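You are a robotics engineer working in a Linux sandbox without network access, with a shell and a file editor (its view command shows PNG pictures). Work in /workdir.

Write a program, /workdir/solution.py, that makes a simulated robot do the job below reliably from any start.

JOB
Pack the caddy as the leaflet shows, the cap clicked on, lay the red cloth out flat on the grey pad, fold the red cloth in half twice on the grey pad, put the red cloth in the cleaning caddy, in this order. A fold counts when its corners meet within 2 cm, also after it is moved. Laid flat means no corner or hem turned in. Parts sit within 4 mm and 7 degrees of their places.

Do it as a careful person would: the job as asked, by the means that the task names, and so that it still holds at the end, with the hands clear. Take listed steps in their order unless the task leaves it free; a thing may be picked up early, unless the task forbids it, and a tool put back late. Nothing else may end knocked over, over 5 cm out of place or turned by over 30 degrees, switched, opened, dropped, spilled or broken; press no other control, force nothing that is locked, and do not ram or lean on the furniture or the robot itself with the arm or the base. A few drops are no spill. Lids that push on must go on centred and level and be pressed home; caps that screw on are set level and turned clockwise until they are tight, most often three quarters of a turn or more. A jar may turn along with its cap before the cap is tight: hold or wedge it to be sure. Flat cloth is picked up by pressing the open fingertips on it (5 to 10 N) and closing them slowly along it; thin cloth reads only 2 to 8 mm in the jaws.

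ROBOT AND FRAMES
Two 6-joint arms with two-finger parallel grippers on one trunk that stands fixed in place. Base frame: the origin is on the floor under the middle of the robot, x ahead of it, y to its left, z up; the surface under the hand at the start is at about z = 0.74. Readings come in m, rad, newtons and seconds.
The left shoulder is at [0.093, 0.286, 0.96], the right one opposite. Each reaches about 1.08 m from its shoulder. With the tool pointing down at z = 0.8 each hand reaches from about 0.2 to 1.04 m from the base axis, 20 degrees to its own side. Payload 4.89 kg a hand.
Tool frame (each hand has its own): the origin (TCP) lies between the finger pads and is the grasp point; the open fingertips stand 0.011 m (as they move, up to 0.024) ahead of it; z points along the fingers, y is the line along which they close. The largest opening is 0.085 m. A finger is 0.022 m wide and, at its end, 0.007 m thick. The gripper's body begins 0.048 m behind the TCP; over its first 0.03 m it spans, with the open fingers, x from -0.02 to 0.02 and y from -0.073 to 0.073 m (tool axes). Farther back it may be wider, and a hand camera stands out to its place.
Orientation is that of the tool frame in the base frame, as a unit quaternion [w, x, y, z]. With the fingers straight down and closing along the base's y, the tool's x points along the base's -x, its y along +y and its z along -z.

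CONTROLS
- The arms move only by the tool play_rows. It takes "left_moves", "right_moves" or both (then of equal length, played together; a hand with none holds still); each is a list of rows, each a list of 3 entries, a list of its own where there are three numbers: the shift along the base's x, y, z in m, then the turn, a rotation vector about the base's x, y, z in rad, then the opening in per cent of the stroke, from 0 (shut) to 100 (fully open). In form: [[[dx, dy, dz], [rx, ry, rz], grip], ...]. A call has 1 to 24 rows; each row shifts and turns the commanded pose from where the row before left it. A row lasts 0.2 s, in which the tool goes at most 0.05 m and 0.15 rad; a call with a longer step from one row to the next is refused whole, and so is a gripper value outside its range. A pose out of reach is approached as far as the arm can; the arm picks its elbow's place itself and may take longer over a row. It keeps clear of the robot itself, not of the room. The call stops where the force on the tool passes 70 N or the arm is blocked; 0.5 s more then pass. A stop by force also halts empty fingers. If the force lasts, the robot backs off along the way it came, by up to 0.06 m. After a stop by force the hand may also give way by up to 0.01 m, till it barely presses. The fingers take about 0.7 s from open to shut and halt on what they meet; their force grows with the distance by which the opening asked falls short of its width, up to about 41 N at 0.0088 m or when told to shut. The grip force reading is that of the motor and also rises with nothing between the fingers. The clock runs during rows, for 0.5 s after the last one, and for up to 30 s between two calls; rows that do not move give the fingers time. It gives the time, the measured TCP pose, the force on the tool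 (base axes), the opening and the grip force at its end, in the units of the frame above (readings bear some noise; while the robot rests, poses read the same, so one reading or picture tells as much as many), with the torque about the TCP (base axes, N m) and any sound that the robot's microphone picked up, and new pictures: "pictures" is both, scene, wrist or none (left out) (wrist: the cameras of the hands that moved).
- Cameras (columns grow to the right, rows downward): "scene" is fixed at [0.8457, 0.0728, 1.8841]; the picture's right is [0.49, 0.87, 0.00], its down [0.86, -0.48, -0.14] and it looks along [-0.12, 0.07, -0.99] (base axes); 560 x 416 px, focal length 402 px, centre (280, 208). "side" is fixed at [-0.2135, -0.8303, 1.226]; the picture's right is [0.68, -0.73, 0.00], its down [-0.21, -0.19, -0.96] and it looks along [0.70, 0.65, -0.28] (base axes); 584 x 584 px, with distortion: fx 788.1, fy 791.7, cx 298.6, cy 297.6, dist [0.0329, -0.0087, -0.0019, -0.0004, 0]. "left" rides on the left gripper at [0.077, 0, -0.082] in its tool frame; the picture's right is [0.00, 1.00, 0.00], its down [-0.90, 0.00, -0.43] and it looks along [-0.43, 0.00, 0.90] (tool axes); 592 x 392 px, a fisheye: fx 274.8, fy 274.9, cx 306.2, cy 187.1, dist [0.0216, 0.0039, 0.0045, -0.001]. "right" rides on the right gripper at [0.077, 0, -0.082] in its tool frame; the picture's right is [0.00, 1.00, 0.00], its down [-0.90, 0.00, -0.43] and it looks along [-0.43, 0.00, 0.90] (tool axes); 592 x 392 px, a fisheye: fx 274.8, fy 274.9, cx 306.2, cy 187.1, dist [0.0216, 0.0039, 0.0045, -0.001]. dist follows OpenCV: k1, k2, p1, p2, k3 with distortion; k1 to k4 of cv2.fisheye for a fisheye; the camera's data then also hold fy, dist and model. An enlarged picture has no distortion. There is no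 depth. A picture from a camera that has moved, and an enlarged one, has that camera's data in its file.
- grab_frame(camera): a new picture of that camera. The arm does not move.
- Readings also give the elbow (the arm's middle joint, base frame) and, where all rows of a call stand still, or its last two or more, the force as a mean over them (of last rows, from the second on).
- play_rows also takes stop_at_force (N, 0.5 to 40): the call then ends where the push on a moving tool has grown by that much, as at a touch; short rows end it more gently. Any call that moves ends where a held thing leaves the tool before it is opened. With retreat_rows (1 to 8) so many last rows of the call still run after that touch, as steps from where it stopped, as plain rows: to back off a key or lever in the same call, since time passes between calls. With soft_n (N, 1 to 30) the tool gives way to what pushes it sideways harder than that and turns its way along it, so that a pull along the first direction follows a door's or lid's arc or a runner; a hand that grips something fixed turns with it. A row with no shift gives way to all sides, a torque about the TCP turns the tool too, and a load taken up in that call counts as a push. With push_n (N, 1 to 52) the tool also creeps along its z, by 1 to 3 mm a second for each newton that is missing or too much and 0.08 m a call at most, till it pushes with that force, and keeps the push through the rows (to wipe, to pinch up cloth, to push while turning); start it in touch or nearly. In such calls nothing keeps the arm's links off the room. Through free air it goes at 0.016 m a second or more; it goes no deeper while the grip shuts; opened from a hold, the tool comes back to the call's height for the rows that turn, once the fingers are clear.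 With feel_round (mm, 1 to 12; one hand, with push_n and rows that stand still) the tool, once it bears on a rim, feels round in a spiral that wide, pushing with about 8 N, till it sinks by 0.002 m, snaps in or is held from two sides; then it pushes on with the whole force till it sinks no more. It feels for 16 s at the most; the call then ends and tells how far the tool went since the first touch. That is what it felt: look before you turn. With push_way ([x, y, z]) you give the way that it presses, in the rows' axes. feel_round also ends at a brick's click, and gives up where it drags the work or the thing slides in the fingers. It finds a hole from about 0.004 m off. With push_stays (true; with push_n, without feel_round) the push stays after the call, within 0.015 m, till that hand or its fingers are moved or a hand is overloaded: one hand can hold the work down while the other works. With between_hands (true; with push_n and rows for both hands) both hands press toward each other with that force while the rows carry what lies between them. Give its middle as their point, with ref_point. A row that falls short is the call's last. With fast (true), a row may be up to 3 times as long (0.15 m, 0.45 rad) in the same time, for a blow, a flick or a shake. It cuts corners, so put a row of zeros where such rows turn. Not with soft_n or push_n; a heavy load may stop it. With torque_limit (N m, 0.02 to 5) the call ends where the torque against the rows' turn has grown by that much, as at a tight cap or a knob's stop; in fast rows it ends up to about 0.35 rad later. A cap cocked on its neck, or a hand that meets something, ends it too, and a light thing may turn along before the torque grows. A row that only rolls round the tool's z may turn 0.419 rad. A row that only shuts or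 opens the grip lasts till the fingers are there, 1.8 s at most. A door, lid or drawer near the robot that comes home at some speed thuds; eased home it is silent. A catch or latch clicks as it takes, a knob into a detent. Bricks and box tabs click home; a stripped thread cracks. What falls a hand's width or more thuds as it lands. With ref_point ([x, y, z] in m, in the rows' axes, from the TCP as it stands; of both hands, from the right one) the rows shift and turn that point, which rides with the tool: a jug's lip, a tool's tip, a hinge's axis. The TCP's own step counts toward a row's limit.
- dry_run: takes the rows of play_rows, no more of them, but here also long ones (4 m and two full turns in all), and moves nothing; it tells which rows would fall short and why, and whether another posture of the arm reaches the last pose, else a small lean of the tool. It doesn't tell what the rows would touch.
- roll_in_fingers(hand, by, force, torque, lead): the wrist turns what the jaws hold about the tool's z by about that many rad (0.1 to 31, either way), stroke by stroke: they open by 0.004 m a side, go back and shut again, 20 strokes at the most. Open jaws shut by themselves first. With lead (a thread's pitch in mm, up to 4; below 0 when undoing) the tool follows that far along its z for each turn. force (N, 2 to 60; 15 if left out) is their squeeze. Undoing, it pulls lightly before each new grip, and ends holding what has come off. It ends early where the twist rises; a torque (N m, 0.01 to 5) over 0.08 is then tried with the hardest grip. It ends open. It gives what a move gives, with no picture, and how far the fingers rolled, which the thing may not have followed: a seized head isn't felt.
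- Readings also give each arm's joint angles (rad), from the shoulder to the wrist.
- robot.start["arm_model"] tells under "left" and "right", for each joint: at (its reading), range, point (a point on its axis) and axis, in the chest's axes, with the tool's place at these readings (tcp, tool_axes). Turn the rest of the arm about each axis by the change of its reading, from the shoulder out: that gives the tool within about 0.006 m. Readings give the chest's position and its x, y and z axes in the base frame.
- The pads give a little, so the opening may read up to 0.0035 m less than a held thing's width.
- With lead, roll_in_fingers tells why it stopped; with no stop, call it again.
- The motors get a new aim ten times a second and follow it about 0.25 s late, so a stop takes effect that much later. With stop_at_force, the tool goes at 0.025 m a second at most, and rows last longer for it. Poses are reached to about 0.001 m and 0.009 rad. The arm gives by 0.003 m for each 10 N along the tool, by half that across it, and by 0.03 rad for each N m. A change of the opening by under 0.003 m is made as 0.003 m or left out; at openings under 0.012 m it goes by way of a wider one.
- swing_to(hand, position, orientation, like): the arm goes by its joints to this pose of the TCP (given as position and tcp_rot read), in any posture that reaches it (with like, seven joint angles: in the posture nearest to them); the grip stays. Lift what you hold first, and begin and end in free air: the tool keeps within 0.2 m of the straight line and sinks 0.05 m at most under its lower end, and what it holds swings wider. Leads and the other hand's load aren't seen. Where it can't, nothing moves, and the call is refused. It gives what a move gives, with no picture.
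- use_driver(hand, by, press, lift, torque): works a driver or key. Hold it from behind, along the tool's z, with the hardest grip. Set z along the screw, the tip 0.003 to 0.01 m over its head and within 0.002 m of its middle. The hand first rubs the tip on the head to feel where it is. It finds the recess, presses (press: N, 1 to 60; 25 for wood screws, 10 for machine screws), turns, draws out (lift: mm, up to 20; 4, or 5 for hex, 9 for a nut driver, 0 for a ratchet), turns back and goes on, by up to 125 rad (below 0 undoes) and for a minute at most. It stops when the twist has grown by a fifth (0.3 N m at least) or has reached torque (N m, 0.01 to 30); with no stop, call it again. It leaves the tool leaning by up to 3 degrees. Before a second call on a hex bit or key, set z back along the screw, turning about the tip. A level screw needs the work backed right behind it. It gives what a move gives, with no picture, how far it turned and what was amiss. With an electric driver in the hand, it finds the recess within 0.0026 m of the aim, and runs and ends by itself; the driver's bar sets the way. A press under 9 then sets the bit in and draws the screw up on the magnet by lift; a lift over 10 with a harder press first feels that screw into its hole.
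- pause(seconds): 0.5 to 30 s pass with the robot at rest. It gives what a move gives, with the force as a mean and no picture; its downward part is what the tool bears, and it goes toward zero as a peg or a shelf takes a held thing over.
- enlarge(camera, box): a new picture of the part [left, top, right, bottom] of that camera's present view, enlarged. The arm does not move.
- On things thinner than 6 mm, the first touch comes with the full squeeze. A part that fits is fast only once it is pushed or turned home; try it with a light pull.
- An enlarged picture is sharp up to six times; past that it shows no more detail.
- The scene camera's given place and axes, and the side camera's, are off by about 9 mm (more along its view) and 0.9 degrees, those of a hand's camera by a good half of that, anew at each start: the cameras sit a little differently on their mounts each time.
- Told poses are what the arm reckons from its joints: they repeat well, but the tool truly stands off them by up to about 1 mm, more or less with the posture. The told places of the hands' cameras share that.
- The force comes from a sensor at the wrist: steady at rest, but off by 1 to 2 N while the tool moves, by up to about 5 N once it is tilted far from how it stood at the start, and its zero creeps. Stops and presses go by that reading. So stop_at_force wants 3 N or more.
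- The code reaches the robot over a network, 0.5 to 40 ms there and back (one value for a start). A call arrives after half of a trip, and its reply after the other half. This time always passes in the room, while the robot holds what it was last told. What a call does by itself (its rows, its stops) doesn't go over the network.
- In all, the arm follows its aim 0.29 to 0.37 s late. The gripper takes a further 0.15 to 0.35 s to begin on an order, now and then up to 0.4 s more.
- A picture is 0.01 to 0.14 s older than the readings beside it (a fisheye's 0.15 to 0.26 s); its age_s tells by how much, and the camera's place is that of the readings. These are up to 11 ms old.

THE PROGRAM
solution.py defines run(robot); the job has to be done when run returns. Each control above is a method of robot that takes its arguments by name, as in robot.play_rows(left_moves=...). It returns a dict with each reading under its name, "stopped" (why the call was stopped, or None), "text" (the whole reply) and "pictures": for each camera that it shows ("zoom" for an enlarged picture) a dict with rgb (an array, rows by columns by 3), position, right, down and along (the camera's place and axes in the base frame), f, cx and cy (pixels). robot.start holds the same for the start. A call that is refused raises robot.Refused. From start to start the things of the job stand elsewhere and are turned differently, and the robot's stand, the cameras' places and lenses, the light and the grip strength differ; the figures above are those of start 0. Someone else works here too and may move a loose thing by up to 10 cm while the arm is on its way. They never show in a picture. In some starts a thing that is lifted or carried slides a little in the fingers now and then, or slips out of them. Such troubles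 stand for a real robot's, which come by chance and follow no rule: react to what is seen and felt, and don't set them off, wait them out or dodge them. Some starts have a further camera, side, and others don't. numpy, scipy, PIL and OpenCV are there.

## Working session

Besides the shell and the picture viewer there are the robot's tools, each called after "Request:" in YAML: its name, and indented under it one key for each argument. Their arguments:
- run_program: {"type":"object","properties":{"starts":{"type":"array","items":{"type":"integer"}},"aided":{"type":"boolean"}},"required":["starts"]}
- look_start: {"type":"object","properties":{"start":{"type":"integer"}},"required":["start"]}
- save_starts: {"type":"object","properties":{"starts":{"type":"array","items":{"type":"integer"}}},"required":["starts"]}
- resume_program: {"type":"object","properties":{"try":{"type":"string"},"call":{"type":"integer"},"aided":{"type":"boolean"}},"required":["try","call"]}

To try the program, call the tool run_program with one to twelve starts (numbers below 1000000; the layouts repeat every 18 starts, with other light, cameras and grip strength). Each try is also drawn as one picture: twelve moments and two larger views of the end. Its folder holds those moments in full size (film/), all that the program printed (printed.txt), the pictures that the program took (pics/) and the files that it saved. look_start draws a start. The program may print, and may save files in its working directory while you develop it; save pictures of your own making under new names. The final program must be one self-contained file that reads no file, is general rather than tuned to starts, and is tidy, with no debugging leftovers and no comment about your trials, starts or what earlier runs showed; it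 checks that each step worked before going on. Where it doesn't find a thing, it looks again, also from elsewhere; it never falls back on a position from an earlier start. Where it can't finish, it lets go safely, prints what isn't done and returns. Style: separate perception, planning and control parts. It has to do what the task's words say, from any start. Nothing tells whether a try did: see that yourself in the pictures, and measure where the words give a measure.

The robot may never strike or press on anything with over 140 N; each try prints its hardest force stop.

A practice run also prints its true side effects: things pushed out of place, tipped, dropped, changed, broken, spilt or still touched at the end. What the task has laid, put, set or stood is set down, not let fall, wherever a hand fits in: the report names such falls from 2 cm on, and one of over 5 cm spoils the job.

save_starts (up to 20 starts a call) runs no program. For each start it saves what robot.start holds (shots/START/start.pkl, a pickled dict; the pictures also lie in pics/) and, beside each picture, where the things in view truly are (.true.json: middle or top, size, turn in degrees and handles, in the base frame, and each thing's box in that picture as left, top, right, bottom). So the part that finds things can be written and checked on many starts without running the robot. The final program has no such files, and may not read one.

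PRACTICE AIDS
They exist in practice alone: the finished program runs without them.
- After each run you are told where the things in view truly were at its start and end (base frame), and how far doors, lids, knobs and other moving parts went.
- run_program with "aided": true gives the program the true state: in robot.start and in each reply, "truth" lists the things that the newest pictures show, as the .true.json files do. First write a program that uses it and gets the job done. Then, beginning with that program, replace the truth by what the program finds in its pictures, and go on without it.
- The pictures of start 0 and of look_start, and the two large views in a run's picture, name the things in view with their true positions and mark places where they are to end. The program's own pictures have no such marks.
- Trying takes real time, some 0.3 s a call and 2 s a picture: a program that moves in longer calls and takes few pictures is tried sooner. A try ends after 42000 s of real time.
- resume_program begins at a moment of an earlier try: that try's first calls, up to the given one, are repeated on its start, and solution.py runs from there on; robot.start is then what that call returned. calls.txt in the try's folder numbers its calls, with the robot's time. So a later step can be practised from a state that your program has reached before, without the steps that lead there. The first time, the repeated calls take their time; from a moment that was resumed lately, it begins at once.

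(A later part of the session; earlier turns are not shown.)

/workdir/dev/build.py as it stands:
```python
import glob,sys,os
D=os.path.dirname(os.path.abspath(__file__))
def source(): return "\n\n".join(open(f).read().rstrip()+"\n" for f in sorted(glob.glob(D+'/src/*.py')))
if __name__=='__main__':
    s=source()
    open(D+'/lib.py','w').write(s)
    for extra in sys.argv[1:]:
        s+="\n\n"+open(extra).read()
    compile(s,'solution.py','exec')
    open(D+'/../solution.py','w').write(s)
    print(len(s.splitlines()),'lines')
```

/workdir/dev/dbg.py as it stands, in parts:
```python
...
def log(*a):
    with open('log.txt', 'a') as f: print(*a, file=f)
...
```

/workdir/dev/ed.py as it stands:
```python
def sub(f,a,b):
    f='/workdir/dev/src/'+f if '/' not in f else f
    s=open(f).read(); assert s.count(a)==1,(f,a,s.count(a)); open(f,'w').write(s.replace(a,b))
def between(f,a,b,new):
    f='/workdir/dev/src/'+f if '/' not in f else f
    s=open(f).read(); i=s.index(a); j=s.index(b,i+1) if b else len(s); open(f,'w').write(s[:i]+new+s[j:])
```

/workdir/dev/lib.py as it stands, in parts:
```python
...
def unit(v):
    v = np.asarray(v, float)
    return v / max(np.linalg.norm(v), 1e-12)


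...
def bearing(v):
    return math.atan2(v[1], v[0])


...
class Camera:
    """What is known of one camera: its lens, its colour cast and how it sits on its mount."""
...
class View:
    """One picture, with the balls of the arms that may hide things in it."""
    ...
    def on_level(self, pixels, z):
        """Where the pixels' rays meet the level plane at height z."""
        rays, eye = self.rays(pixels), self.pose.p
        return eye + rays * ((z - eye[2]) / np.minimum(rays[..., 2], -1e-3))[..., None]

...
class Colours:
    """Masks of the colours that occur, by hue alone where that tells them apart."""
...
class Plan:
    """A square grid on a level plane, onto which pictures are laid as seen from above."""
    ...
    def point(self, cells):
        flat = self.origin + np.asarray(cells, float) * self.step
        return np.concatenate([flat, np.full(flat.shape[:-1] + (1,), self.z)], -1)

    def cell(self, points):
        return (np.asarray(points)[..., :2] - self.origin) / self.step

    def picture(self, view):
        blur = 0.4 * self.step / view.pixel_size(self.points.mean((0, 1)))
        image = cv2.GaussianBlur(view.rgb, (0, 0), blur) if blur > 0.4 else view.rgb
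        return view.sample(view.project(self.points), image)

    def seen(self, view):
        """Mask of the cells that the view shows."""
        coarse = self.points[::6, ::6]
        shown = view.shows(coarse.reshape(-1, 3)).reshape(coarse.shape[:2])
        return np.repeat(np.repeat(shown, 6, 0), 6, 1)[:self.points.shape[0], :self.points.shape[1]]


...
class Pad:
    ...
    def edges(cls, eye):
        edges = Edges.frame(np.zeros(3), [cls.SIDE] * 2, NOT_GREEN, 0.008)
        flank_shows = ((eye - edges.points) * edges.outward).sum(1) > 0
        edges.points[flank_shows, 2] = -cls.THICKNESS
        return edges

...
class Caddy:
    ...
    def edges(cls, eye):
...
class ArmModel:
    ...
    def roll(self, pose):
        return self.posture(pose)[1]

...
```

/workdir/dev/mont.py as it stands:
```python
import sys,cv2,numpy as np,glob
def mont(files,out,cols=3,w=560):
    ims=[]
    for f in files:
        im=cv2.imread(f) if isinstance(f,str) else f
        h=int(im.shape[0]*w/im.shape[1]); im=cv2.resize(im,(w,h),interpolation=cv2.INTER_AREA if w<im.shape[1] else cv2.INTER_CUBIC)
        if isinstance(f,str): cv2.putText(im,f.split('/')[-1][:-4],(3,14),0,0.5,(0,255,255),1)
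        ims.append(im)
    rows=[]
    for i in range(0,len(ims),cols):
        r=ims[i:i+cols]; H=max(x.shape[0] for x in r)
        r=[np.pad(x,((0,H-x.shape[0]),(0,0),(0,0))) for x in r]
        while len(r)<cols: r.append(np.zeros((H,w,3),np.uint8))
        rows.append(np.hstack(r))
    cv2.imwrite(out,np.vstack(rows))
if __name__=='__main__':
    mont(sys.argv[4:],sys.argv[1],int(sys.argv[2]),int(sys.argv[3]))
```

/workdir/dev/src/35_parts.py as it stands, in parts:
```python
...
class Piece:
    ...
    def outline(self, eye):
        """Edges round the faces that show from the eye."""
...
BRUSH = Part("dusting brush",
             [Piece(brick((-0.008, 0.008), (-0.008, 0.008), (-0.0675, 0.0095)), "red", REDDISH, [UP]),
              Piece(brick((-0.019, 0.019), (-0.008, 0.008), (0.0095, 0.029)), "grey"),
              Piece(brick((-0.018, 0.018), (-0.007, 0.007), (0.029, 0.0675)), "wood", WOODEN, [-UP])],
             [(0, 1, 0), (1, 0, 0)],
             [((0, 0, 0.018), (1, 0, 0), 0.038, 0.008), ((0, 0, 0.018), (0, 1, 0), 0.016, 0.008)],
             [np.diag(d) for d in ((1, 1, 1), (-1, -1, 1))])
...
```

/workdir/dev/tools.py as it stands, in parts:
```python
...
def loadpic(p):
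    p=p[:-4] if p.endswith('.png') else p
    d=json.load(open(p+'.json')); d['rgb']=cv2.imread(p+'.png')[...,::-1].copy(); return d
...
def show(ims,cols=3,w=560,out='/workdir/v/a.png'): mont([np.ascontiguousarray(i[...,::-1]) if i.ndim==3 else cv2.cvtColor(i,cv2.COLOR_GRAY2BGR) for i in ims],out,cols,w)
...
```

```bash
cd /workdir; for s in 3 4 8 9 12 13; do echo == $s; grep -E "TROUBLE|CHECKPOINT|Error|hollow|seated|propped|lowered True|held dusting" runs/013_start$s/log.txt | cut -c1-150; done
```

```text
== 3
CHECKPOINT begin t 58.2 pics 12 real 86
  seated mister bottle [np.float64(0.74), np.float64(0.75), np.float64(0.38)] [0.7805 0.661  0.4249] 0.006 err [ 0.6 -0.5  1. ] tilt 0.4/0
CHECKPOINT bottle t 129.2 pics 23 real 205
  hollow 0.0 0.92
  seated mister cap [np.float64(0.99), np.float64(0.99), np.float64(0.48)] [0.5396 0.5859 1.3939] 0.014 err [0.1 0.4 0.9] tilt 0.8/0
  seated mister cap [np.float64(0.99), np.float64(0.99), np.float64(0.46)] [ 0.5223  0.5137 -0.0202] 0.016 err [0.5 0.1 0.9] tilt 0.9/0
CHECKPOINT cap t 197.0 pics 36 real 326
  seated felt eraser [np.float64(0.98), np.float64(0.98), np.float64(0.69)] [ 0.0323  0.2348 -0.1369] 0.004 err [-0.2 -0.1  1.1] tilt 0.2/0
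CHECKPOINT eraser t 270.2 pics 47 real 447
  held dusting brush err [ 0.2  0.4 -0.3] tilt 89.8/90
  lowered True 37.4
  lowered True 36.7
TROUBLE the dusting brush does not go into its place
  held dusting brush err [ 0.7  0.3 -0.3] tilt 90.0/90
  seated dusting brush [np.float64(0.55), np.float64(0.27), np.float64(0.29)] [-0.8064 -0.0529  2.4761] 0.037 err [-0.7 -0.2  2.3] tilt 2.1/0
CHECKPOINT brush t 399.6 pics 62 real 730
== 4
CHECKPOINT begin t 57.5 pics 12 real 84
  seated mister bottle [np.float64(0.78), np.float64(0.45), np.float64(0.32)] [ 0.827  -0.0106 -0.781 ] 0.006 err [ 0.8  0.3 -0.9] tilt 0.3/0
CHECKPOINT bottle t 102.0 pics 22 real 163
  hollow 0.01 0.97
TROUBLE the fingers do not hold the mister cap
  hollow 0.02 0.97
  seated mister cap [np.float64(0.99), np.float64(0.99), np.float64(0.39)] [-0.021   0.101   0.1759] 0.008 err [ 0.4  0.2 -0.9] tilt 0.5/0
  seated mister cap [np.float64(0.99), np.float64(0.98), np.float64(0.38)] [-0.3001 -0.0997 -1.0015] 0.001 err [ 0.3  0.4 -1.1] tilt 0.0/0
CHECKPOINT cap t 199.5 pics 42 real 319
  seated felt eraser [np.float64(0.96), np.float64(0.98), np.float64(0.66)] [-0.187  -0.5915 -0.0035] 0.003 err [-1.2  0.8  0.7] tilt 0.1/0
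CHECKPOINT eraser t 278.2 pics 53 real 447
  held dusting brush err [ 1.6  1.7 -0.1] tilt 89.7/90
  seated dusting brush [np.float64(0.59), np.float64(0.28), np.float64(0.28)] [-0.9838 -0.5511  2.1447] 0.044 err [-0.6  0.8  1.6] tilt 2.5/0
CHECKPOINT brush t 323.4 pics 61 real 519
== 8
CHECKPOINT begin t 59.1 pics 12 real 82
  seated mister bottle [np.float64(0.77), np.float64(0.77), np.float64(0.37)] [1.1009 1.028  0.1531] 0.005 err [0.1 0.3 1. ] tilt 0.3/0
CHECKPOINT bottle t 134.9 pics 25 real 211
  hollow 0.01 0.97
  seated mister cap [np.float64(0.99), np.float64(0.98), np.float64(0.5)] [0.7448 1.0311 1.3658] 0.016 err [-0.1  0.7  1.4] tilt 0.9/0
  seated mister cap [np.float64(0.98), np.float64(0.98), np.float64(0.47)] [ 0.5681  0.8835 -0.1264] 0.015 err [-0.3  0.3  1.2] tilt 0.9/0
CHECKPOINT cap t 206.2 pics 38 real 331
  lowered True 37.9
  seated felt eraser [np.float64(0.95), np.float64(0.89), np.float64(0.64)] [-0.2564  0.3203 -1.2166] 0.005 err [1.  1.  0.3] tilt 0.2/0
CHECKPOINT eraser t 291.6 pics 49 real 471
  held dusting brush err [0.5 1.7 0.1] tilt 90.0/90
  lowered True 33.1
  lowered True 32.2
  seated dusting brush [np.float64(0.55), np.float64(0.27), np.float64(0.3)] [-1.0833  0.7585  2.1755] 0.037 err [-0.7  0.6  2.4] tilt 1.9/0
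CHECKPOINT brush t 371.3 pics 58 real 633
== 9
CHECKPOINT begin t 57.3 pics 12 real 92
  seated mister bottle [np.float64(0.78), np.float64(0.77), np.float64(0.38)] [ 1.096  -0.3681 -0.1401] 0.0 err [0. 1. 1.] tilt 0.0/0
CHECKPOINT bottle t 130.9 pics 26 real 215
  hollow 0.01 0.85
TROUBLE the fingers do not hold the mister cap
  hollow 0.0 0.94
  seated mister cap [np.float64(0.99), np.float64(0.98), np.float64(0.55)] [ 0.4455 -0.7751  0.5196] 0.011 err [-0.6  0.8  0.5] tilt 0.6/0
  seated mister cap [np.float64(0.98), np.float64(0.97), np.float64(0.42)] [ 0.5484 -0.5227 -0.2649] 0.014 err [-1.3  1.   1. ] tilt 0.8/0
CHECKPOINT cap t 235.6 pics 45 real 389
  seated felt eraser [np.float64(0.95), np.float64(0.88), np.float64(0.65)] [-0.1075 -0.6512 -0.8686] 0.002 err [-0.9  1.1  0.7] tilt 0.1/0
CHECKPOINT eraser t 278.8 pics 53 real 464
  held dusting brush err [-0.9  0.7  0. ] tilt 89.9/90
  seated dusting brush [np.float64(0.53), np.float64(0.28), np.float64(0.26)] [-1.0631 -0.5797  2.4357] 0.048 err [-1.9  0.8  2.6] tilt 2.7/0
CHECKPOINT brush t 325.1 pics 61 real 548
== 12
CHECKPOINT begin t 58.9 pics 12 real 82
TROUBLE stopped in row 10 (right hand): the held thing left the tool; the commanded pose is now the measured one
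TROUBLE no hand can take the mister bottle where it is
TROUBLE no hand can take the mister bottle where it is
TROUBLE no hand can take the mister bottle where it is
TROUBLE no hand can take the mister bottle where it is
TROUBLE no hand can take the mister bottle where it is
TROUBLE no hand can take the mister bottle where it is
TROUBLE no hand can take the mister bottle where it is
TROUBLE no hand can take the mister bottle where it is
TROUBLE no hand can take the mister bottle where it is
TROUBLE no hand can take the mister bottle where it is
TROUBLE no hand can take the mister bottle where it is
TROUBLE no hand can take the mister bottle where it is
== 13
CHECKPOINT begin t 58.4 pics 12 real 81
  seated mister bottle [np.float64(0.76), np.float64(0.76), np.float64(0.38)] [ 0.8313 -0.3529  0.3361] 0.001 err [ 0.3 -1.1  0.7] tilt 0.1/0
CHECKPOINT bottle t 100.3 pics 22 real 155
  hollow 0.01 0.91
  seated mister cap [np.float64(0.94), np.float64(0.93), np.float64(0.46)] [ 0.4903 -0.1103  0.865 ] 0.014 err [-0.1 -0.7  0.1] tilt 0.8/0
  seated mister cap [np.float64(0.92), np.float64(0.92), np.float64(0.49)] [-0.0706  0.0527  0.6207] 0.017 err [-0.3 -0.6  0.8] tilt 1.0/0
CHECKPOINT cap t 173.0 pics 35 real 274
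  seated felt eraser [np.float64(0.98), np.float64(0.88), np.float64(0.69)] [ 0.0374 -0.4661 -0.2139] 0.002 err [-0.2 -0.9  0.4] tilt 0.1/0
CHECKPOINT eraser t 254.1 pics 46 real 413
  held dusting brush err [ 1.  -0.  -0.3] tilt 89.9/90
  seated dusting brush [np.float64(0.57), np.float64(0.28), np.float64(0.26)] [-1.2568 -0.3061  1.9842] 0.044 err [-0.6 -0.7  1.9] tilt 2.4/0
CHECKPOINT brush t 300.5 pics 54 real 487
```

```bash
cd /workdir; grep -n -B8 -A12 "left the tool" runs/013_start12/log.txt | cut -c1-190 | head -34; python3 dev/mont.py v/a.png 2 700 $(ls runs/013_start12/pics/*.png | tail -4)
```

```text
47-    t102.6 1  r [0.7141 0.007  0.8794] gap 62.4 gf 0 F [ 0.6 -0.1  0.8]  
48-  check mister bottle 0.91 err [-0.3  0.9 -2.4] tilt 0.0/0
49-  joint 2 err [-0.3  1.  -2.4] tilt 0.0/0
50-    t104.8 1  r [0.7091 0.0074 0.8702] gap 62.4 gf 0 F [0.8 0.2 0.8]  
51-    t108.0 12 {'stop_at_force': 8.0} r [0.6791 0.0074 0.8188] gap 62.4 gf 0 F [ 0.9 -0.1  0.8]  
52-    t110.2 1  r [0.6794 0.0072 0.8191] gap 40.0 gf 33 F [ 1.4 -0.1  1.3]  
53-  held mister bottle err [-0.3  1.2 -2.4] tilt 0.2/0
54-    t111.7 4  r [0.6791 0.007  0.8641] gap 40.0 gf 33 F [ 0.6  0.4 -0.7]  
55:    t114.6 11  r [ 0.8717 -0.2716  0.9034] gap 34.0 gf 0 F [-0.2  0.2  1. ] STOP stopped in row 10 (right hand): the held thing left the tool; the commanded pose is now the measured one 
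56:TROUBLE stopped in row 10 (right hand): the held thing left the tool; the commanded pose is now the measured one
57-    t115.9 1  r [ 0.8717 -0.2712  0.9037] gap 48.8 gf 0 F [-0.1  0.1  1.1]  
58-    t117.4 4  r [ 0.8701 -0.3039  0.9638] gap 48.8 gf 0 F [ 0.2 -0.1  0.8]  
59-    t120.8 13  r [ 0.4495 -0.4996  1.0499] gap 48.8 gf 0 F [-0.2 -0.1 -0.1]  
60-  spot mister bottle scene 0.76 [ 1.03   -0.0653  0.7586]
61-  spot felt eraser scene 0.86 [0.9433 0.195  0.7801]
62-  spot dusting brush scene 0.87 [0.6696 0.2204 0.7456]
63-  spot mister cap scene 0.72 [1.0665 0.1699 0.7521]
64-overview caddy err [ 0.7  0.7 -2.8] yaw 0.2/-90.0 heap (array([0.7591, 0.253 , 0.7676]), array([0.0422, 0.1083, 0.03  ])) 
65-    mister bottle err [-0.   1.7 -2.4] tilt 90.0/90 
66-    felt eraser err [-0.7  3.  -1.9] tilt 0.0/0 
67-    dusting brush err [-0.4  1.4 -2.4] tilt 90.0/90 
68-    mister cap err [211.5 -69.1  -3.9] tilt 90.0/0
```

View /workdir/v/a.png

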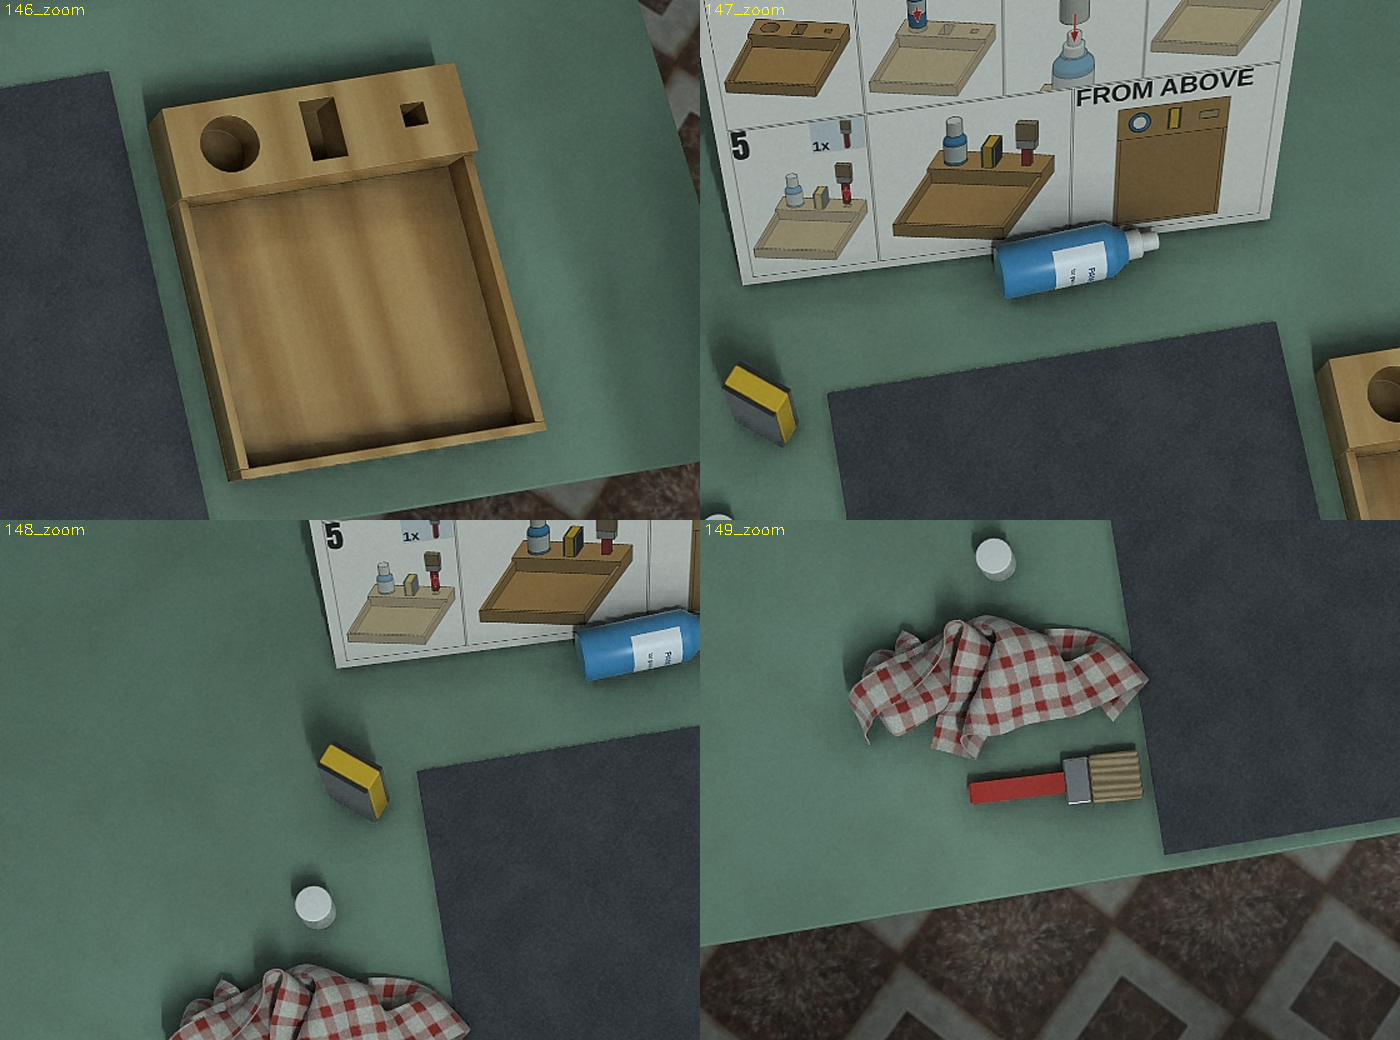

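```bash
cd /workdir; for r in 005_start0 005_start3 005_start4 005_start9 006_start0 007_start0; do echo $r $(ls runs/$r/pics/*.png | xargs -n1 basename | tr '\n' ' '); done; python3 dev/mont.py v/a.png 4 440 $(for r in 005_start0 005_start3 005_start4 005_start9; do ls runs/$r/pics/*zoom.png | tail -2; done) $(ls runs/006_start0/pics/*zoom.png | tail -2) $(ls runs/007_start0/pics/*zoom.png | tail -2)
```

```text
005_start0 000_left.png 000_right.png 000_scene.png 000_side.png 001_zoom.png 010_zoom.png 020_zoom.png 025_zoom.png
005_start3 000_left.png 000_right.png 000_scene.png 000_side.png 001_zoom.png 010_zoom.png 019_zoom.png 024_zoom.png
005_start4 000_left.png 000_right.png 000_scene.png 000_side.png 001_zoom.png 010_zoom.png 020_zoom.png 025_zoom.png
005_start9 000_left.png 000_right.png 000_scene.png 000_side.png 001_zoom.png 010_zoom.png 020_zoom.png 025_zoom.png
006_start0 023_scene.png 026_zoom.png 036_right.png 037_zoom.png 038_side.png 040_zoom.png 044_zoom.png
007_start0 046_zoom.png 047_scene.png 052_zoom.png 054_zoom.png 056_zoom.png 061_zoom.png 062_scene.png 065_zoom.png 067_zoom.png 070_zoom.png 074_zoom.png 075_scene.png 078_zoom.png 081_zoom.png 083_zoom.png 087_zoom.png 088_scene.png 092_zoom.png 094_zoom.png 096_zoom.png 101_zoom.png 102_scene.png
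```

View /workdir/v/a.png

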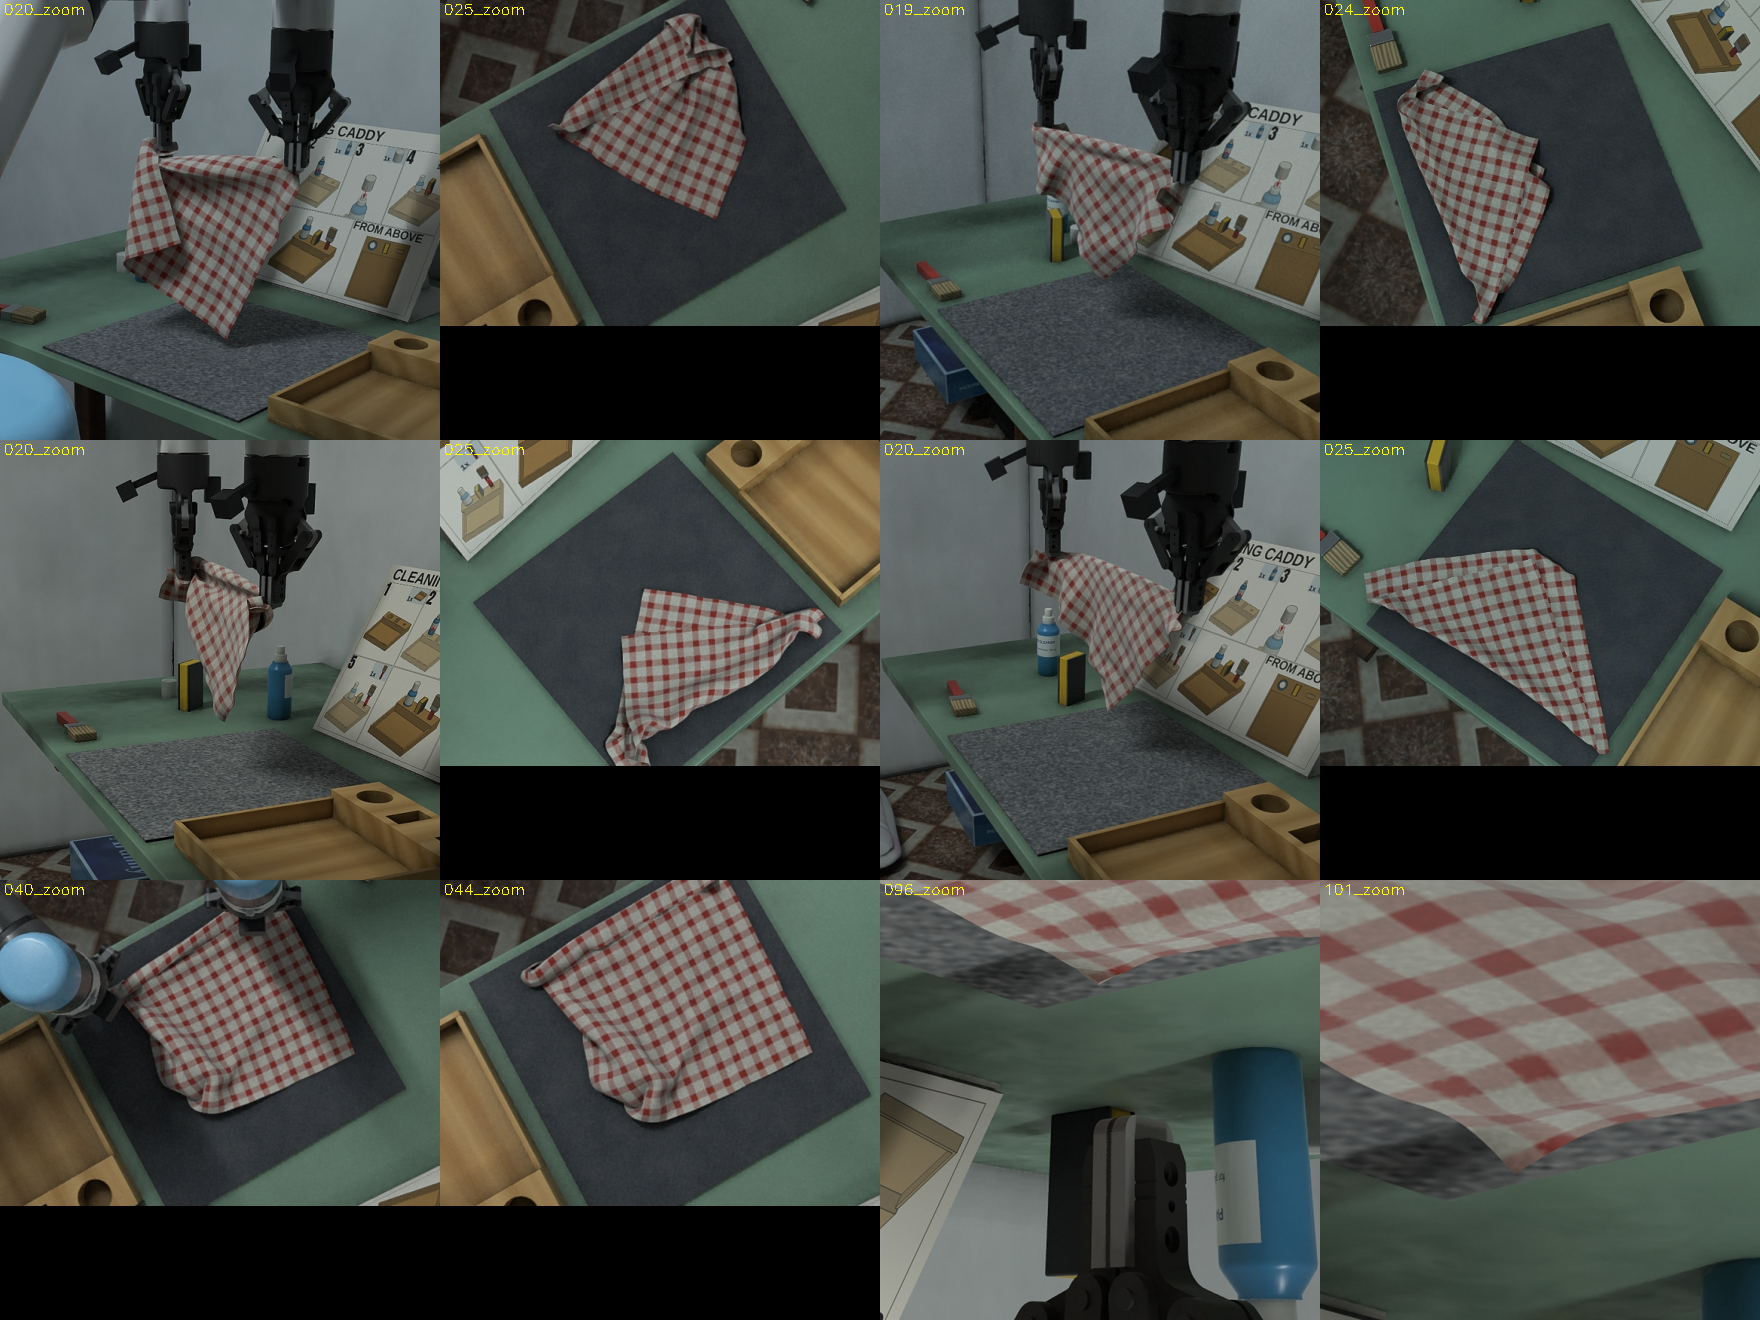

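```bash
cd /workdir/dev; python3 - <<'E'
from ed import *
sub('35_parts.py','(-0.0675, 0.0095)), "red"','(-0.0675, 0.0115)), "red"')
sub('35_parts.py','(-0.008, 0.008), (0.0095, 0.029)), "grey")','(-0.008, 0.008), (0.0115, 0.031)), "grey")')
sub('35_parts.py','(-0.007, 0.007), (0.029, 0.0675))','(-0.007, 0.007), (0.031, 0.0685))')
sub('35_parts.py','((0, 0, 0.018), (1, 0, 0), 0.038, 0.008), ((0, 0, 0.018), (0, 1, 0)','((0, 0, 0.02), (1, 0, 0), 0.038, 0.008), ((0, 0, 0.02), (0, 1, 0)')
E
cat > src/40_cloth.py <<'E'
# ======================================================================================
# Perception: the cloth
# ======================================================================================

CLOTH_SIDE = 0.296


def disc(radius):
    return cv2.getStructuringElement(cv2.MORPH_ELLIPSE, (2 * radius + 1,) * 2)


class Corner:
    """A corner of the cloth's outline; likeness tells (0 to 1) how like a hemmed corner it looks."""

    def __init__(self, point, sides, likeness=0.0):
        self.p, self.sides, self.likeness = point, sides, likeness
        self.out = -unit(sides[0] + sides[1])


class Sheet:
    """The cloth as one view shows it, laid onto a level plane."""

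    STEP = 0.001

    def __init__(self, view, centre, size):
        self.plan = Plan(centre, size, self.STEP)
        self.rgb = cv2.GaussianBlur(self.plan.picture(view), (0, 0), 0.8)
        self.colours = Colours(self.rgb)
        self.seen = self.plan.seen(view)
        self.mask = self.segment()
        self.area = self.mask.sum() * self.STEP ** 2
        self.outline, self.corners = np.zeros((0, 3)), []
        if self.area:
            contour = cv2.findContours(self.mask, cv2.RETR_EXTERNAL, cv2.CHAIN_APPROX_NONE)[0][0]
            self.outline = self.evenly(self.plan.point(contour[:, 0]))
            self.corners = self.find_corners()

    def segment(self):
        """The checks that are red or pink, and the white ones among and beside them."""
        colours = self.colours
        pink = cv2.morphologyEx((colours.pink & self.seen).astype(np.uint8), cv2.MORPH_OPEN, disc(1))
        labels, count = ndimage.label(cv2.morphologyEx(pink, cv2.MORPH_CLOSE, disc(10)))
        sizes = np.bincount(labels.ravel(), minlength=2)[1:]
        if sizes.max() * self.STEP ** 2 < 0.001:
            return np.zeros_like(pink)
        core = ndimage.binary_fill_holes(labels == 1 + sizes.argmax()).astype(np.uint8)
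        weight = (core & pink).astype(np.float32)
        red = self.rgb[..., 0]
        usual = cv2.blur(red * weight, (61, 61)) / (cv2.blur(weight, (61, 61)) + 1e-6)
        white = ((red > 0.72 * usual) & (colours.redness > -0.1) & ~colours.wood & ~colours.yellow
                 & (cv2.dilate(core, disc(22)) > 0) & self.seen)
        mask = cv2.morphologyEx((white | (weight > 0)).astype(np.uint8), cv2.MORPH_OPEN, disc(1))
        mask = cv2.morphologyEx(mask | cv2.erode(core, disc(5)), cv2.MORPH_CLOSE, disc(2))
        labels, _ = ndimage.label(mask)
        return ndimage.binary_fill_holes(
            labels == 1 + np.bincount(labels.ravel())[1:].argmax()).astype(np.uint8)

    def evenly(self, points):
        """A closed line, smoothed, counterclockwise and with a point for each millimetre."""
        points = ndimage.gaussian_filter1d(points, 1.2, axis=0, mode="wrap")
        if np.cross(points - points.mean(0), np.roll(points, -1, 0) - points)[:, 2].sum() < 0:
            points = points[::-1]
        points = np.vstack([points, points[:1]])
        run = np.append(0.0, np.cumsum(np.linalg.norm(np.diff(points, axis=0), axis=1)))
        return np.column_stack([np.interp(np.arange(0, run[-1], self.STEP), run, c) for c in points.T])

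    def find_corners(self):
        line = self.outline
        ahead, behind = np.roll(line, -16, 0) - line, line - np.roll(line, 16, 0)
        bend = np.arctan2(np.cross(behind, ahead)[:, 2], (behind * ahead).sum(1))
        peaks = np.flatnonzero((bend == ndimage.maximum_filter1d(bend, 21, mode="wrap")) & (bend > 0.6))
        return [self.corner_at(index) for index in peaks]

    def corner_at(self, index):
        """The corner at this point of the outline, judged by its angle, its edges and the checks."""
        tip, sides, ragged = self.outline[index], [], 0.0
        for way in (1, -1):
            edge = self.outline[(index + way * np.arange(4, 30)) % len(self.outline)]
            _, spread, axes = np.linalg.svd(edge - edge.mean(0), full_matrices=False)
            sides.append(axes[0] * np.sign(axes[0] @ (edge[-1] - edge[0])))
            ragged = max(ragged, spread[1] / math.sqrt(len(edge)))
        corner = Corner(tip, sides)
        skew = math.acos(np.clip(sides[0] @ sides[1], -1, 1)) - math.pi / 2
        weave = self.weave(tip - 0.024 * corner.out, 0.017) * np.exp(-4j * bearing(corner.out))
        corner.likeness = (math.exp(-(skew / 0.4) ** 2 - (ragged / 0.0016) ** 2)
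                           * float(np.clip(-weave.real / 0.6, 0.0, 1.0)))
        corner.debug = (skew, ragged, weave)  #D
        return corner

    def weave(self, point, radius):
        """Four times the direction of the checks round a point, as a complex number up to size 1."""
        column, row = np.round(self.plan.cell(point)).astype(int)
        reach = int(radius / self.STEP)
        window = np.s_[max(row - reach, 0):row + reach + 1, max(column - reach, 0):column + reach + 1]
        redness = cv2.GaussianBlur(self.colours.redness[window], (0, 0), 0.8)
        slope = cv2.Scharr(redness, -1, 1, 0) + 1j * cv2.Scharr(redness, -1, 0, 1)
        slope = slope[cv2.erode(self.mask[window], disc(4)) > 0]
        return (slope ** 4 / (np.abs(slope) ** 2 + 1e-9)).sum() / ((np.abs(slope) ** 2).sum() + 1e-9)
E
python3 build.py; cat > t_sheet.py <<'E'
from tools import *
import time
def draw_sheet(S,txt='',marks=()):
    im=np.clip(S.rgb*1.4,0,255).astype(np.uint8).copy()
    if len(S.outline): cv2.polylines(im,[S.plan.cell(S.outline).round().astype(np.int32)],True,(255,255,0),1)
    im=np.ascontiguousarray(im.transpose(1,0,2)[::-1,::-1])
    H,W=im.shape[:2]
    def px(p): c=S.plan.cell(p); return (int(W-1-c[1]),int(H-1-c[0]))
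    for c in S.corners:
        cv2.line(im,px(c.p),px(c.p+0.02*c.out),(0,255,255),1)
        cv2.putText(im,'%d'%(100*c.likeness),px(c.p+0.03*c.out),0,0.6,(0,255,0) if c.likeness>0.5 else (255,255,255),2)
    for p,col in marks: cv2.circle(im,px(np.array(p)),5,col,2)
    cv2.putText(im,txt+' %.0f%%'%(100*S.area/CLOTH_SIDE**2),(5,22),0,0.65,(255,255,0),2)
    return im
if __name__=='__main__':
    ims=[]
    for r,n in [('005_start0',25),('005_start3',24),('005_start4',25),('005_start9',25),('006_start0',44),('005_start0',1),('005_start3',1),('005_start4',1),('005_start9',1),('005_start3',10),('005_start4',10),('006_start0',26)]:
        cam=Camera('scene',loadpic(f'/workdir/runs/005_{r[4:]}/pics/000_scene.png')); v=View(cam,loadpic(f'/workdir/runs/{r}/pics/{n:03d}_zoom.png'))
        c=v.on_level(v.lens.size/2.,0.745); t0=time.time()
        S=Sheet(v,c,0.52 if n>1 else 0.4); ims.append(draw_sheet(S,r)); print(r,v.lens.size,'%.2fs'%(time.time()-t0))
    show(ims,4,440)
E
python3 t_sheet.py | tail -2
```

```text
1933 lines
005_start4 [560 416] 0.11s
006_start0 [560 416] 0.12s
```

View /workdir/v/a.png

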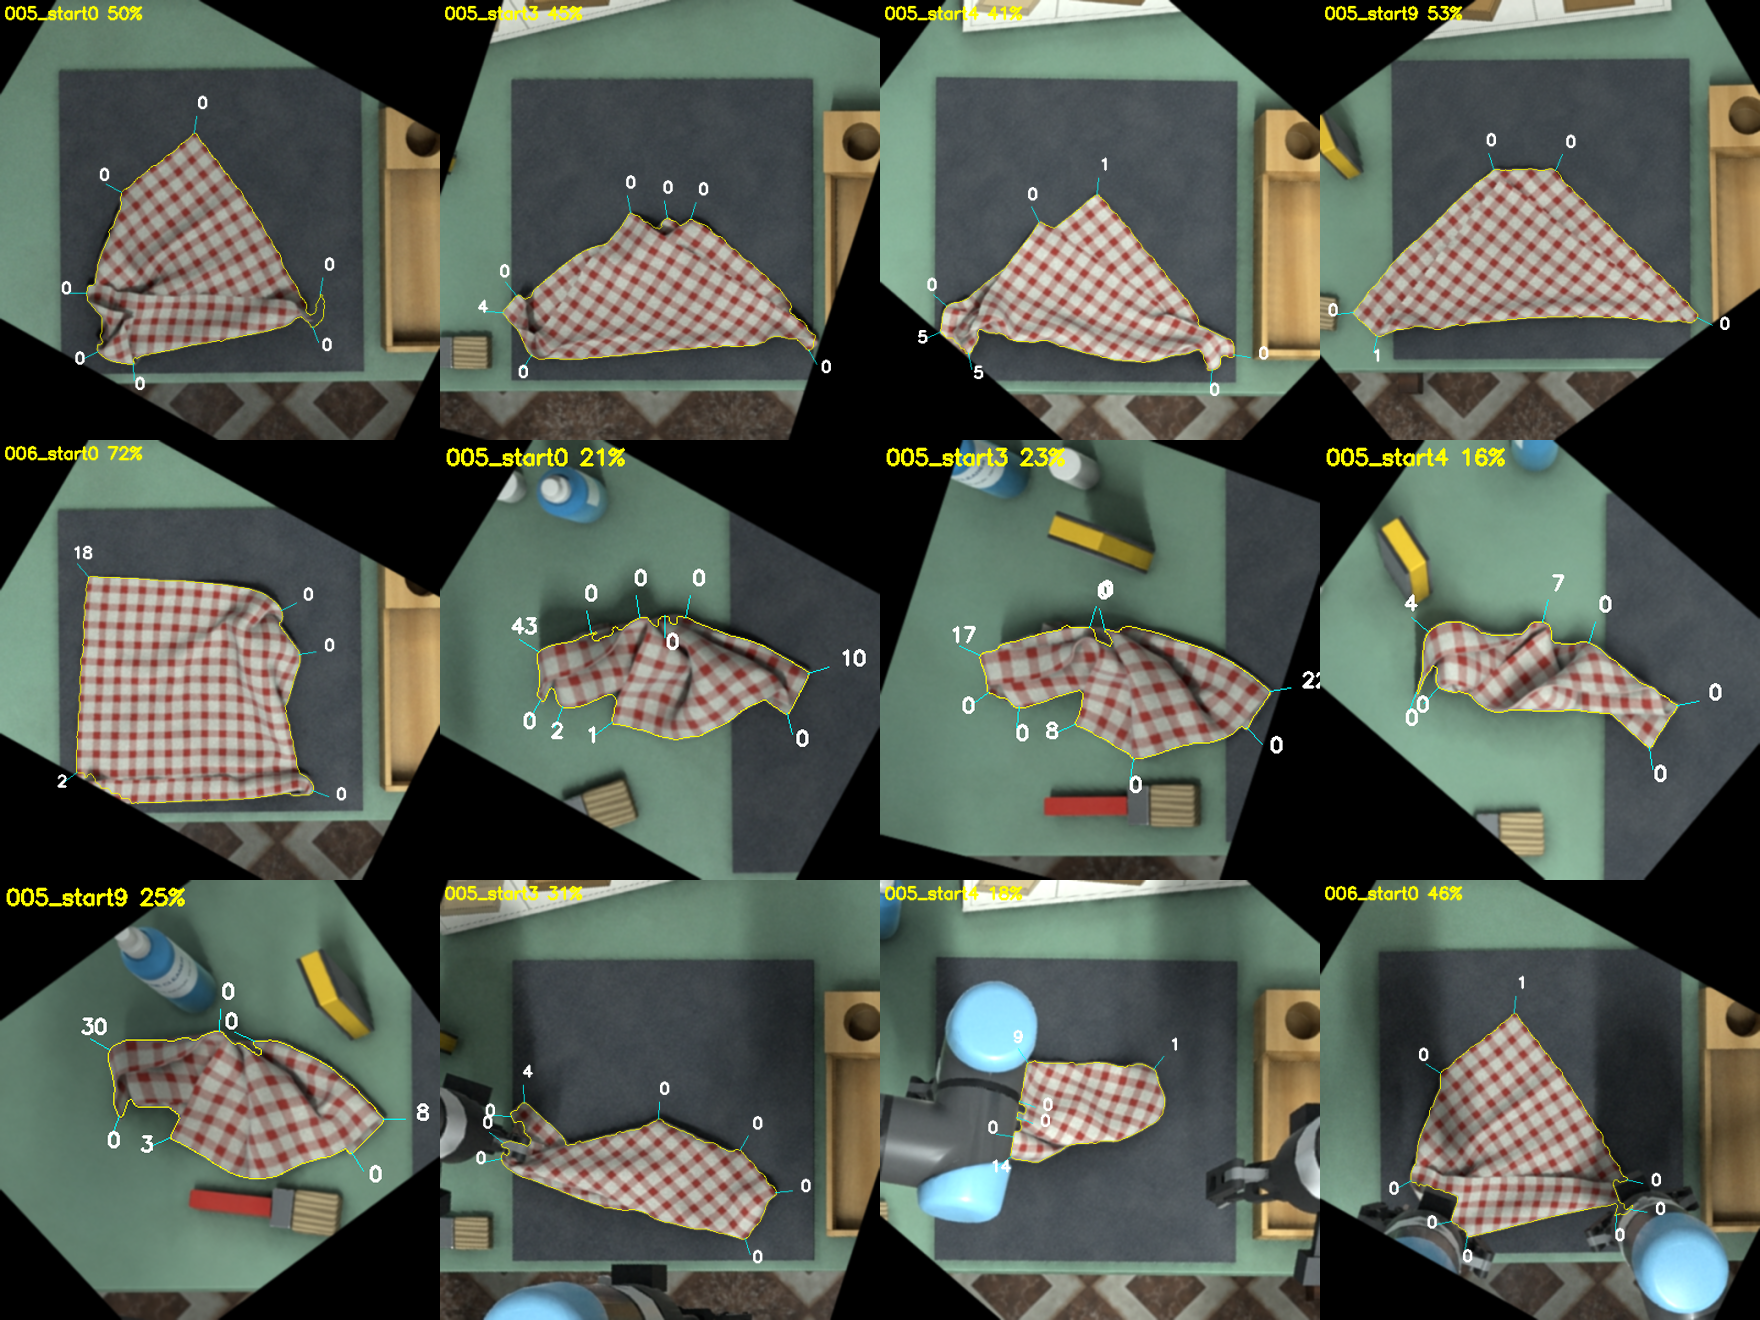

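```bash
cd /workdir/dev; python3 - <<'E'
from ed import *
between('40_cloth.py','        weave = self.weave(',None,'''        corner.likeness = math.exp(-(skew / 0.45) ** 2 - (ragged / 0.002) ** 2) * self.squareness(corner)
        corner.debug = (skew, ragged, self.squareness(corner))  #D
        return corner

    def squareness(self, corner):
        """0 to 1: how well the checks inside a corner run along both of its edges."""
        steps = np.arange(0.003, 0.036, 0.0015)
        points = (corner.p + steps[:, None, None] * corner.sides[0] + steps[None, :, None] * corner.sides[1])
        cells = self.plan.cell(points).astype(np.float32)
        patch = np.log(cv2.remap(self.rgb[..., 1], cells[..., 0], cells[..., 1], cv2.INTER_LINEAR) + 2)
        return float(2 * math.sqrt(patch.mean(0).var() * patch.mean(1).var()) / (patch.var() + 1e-9))
''')
E
python3 build.py; python3 t_sheet.py | tail -1
```

```text
1929 lines
006_start0 [560 416] 0.12s
```

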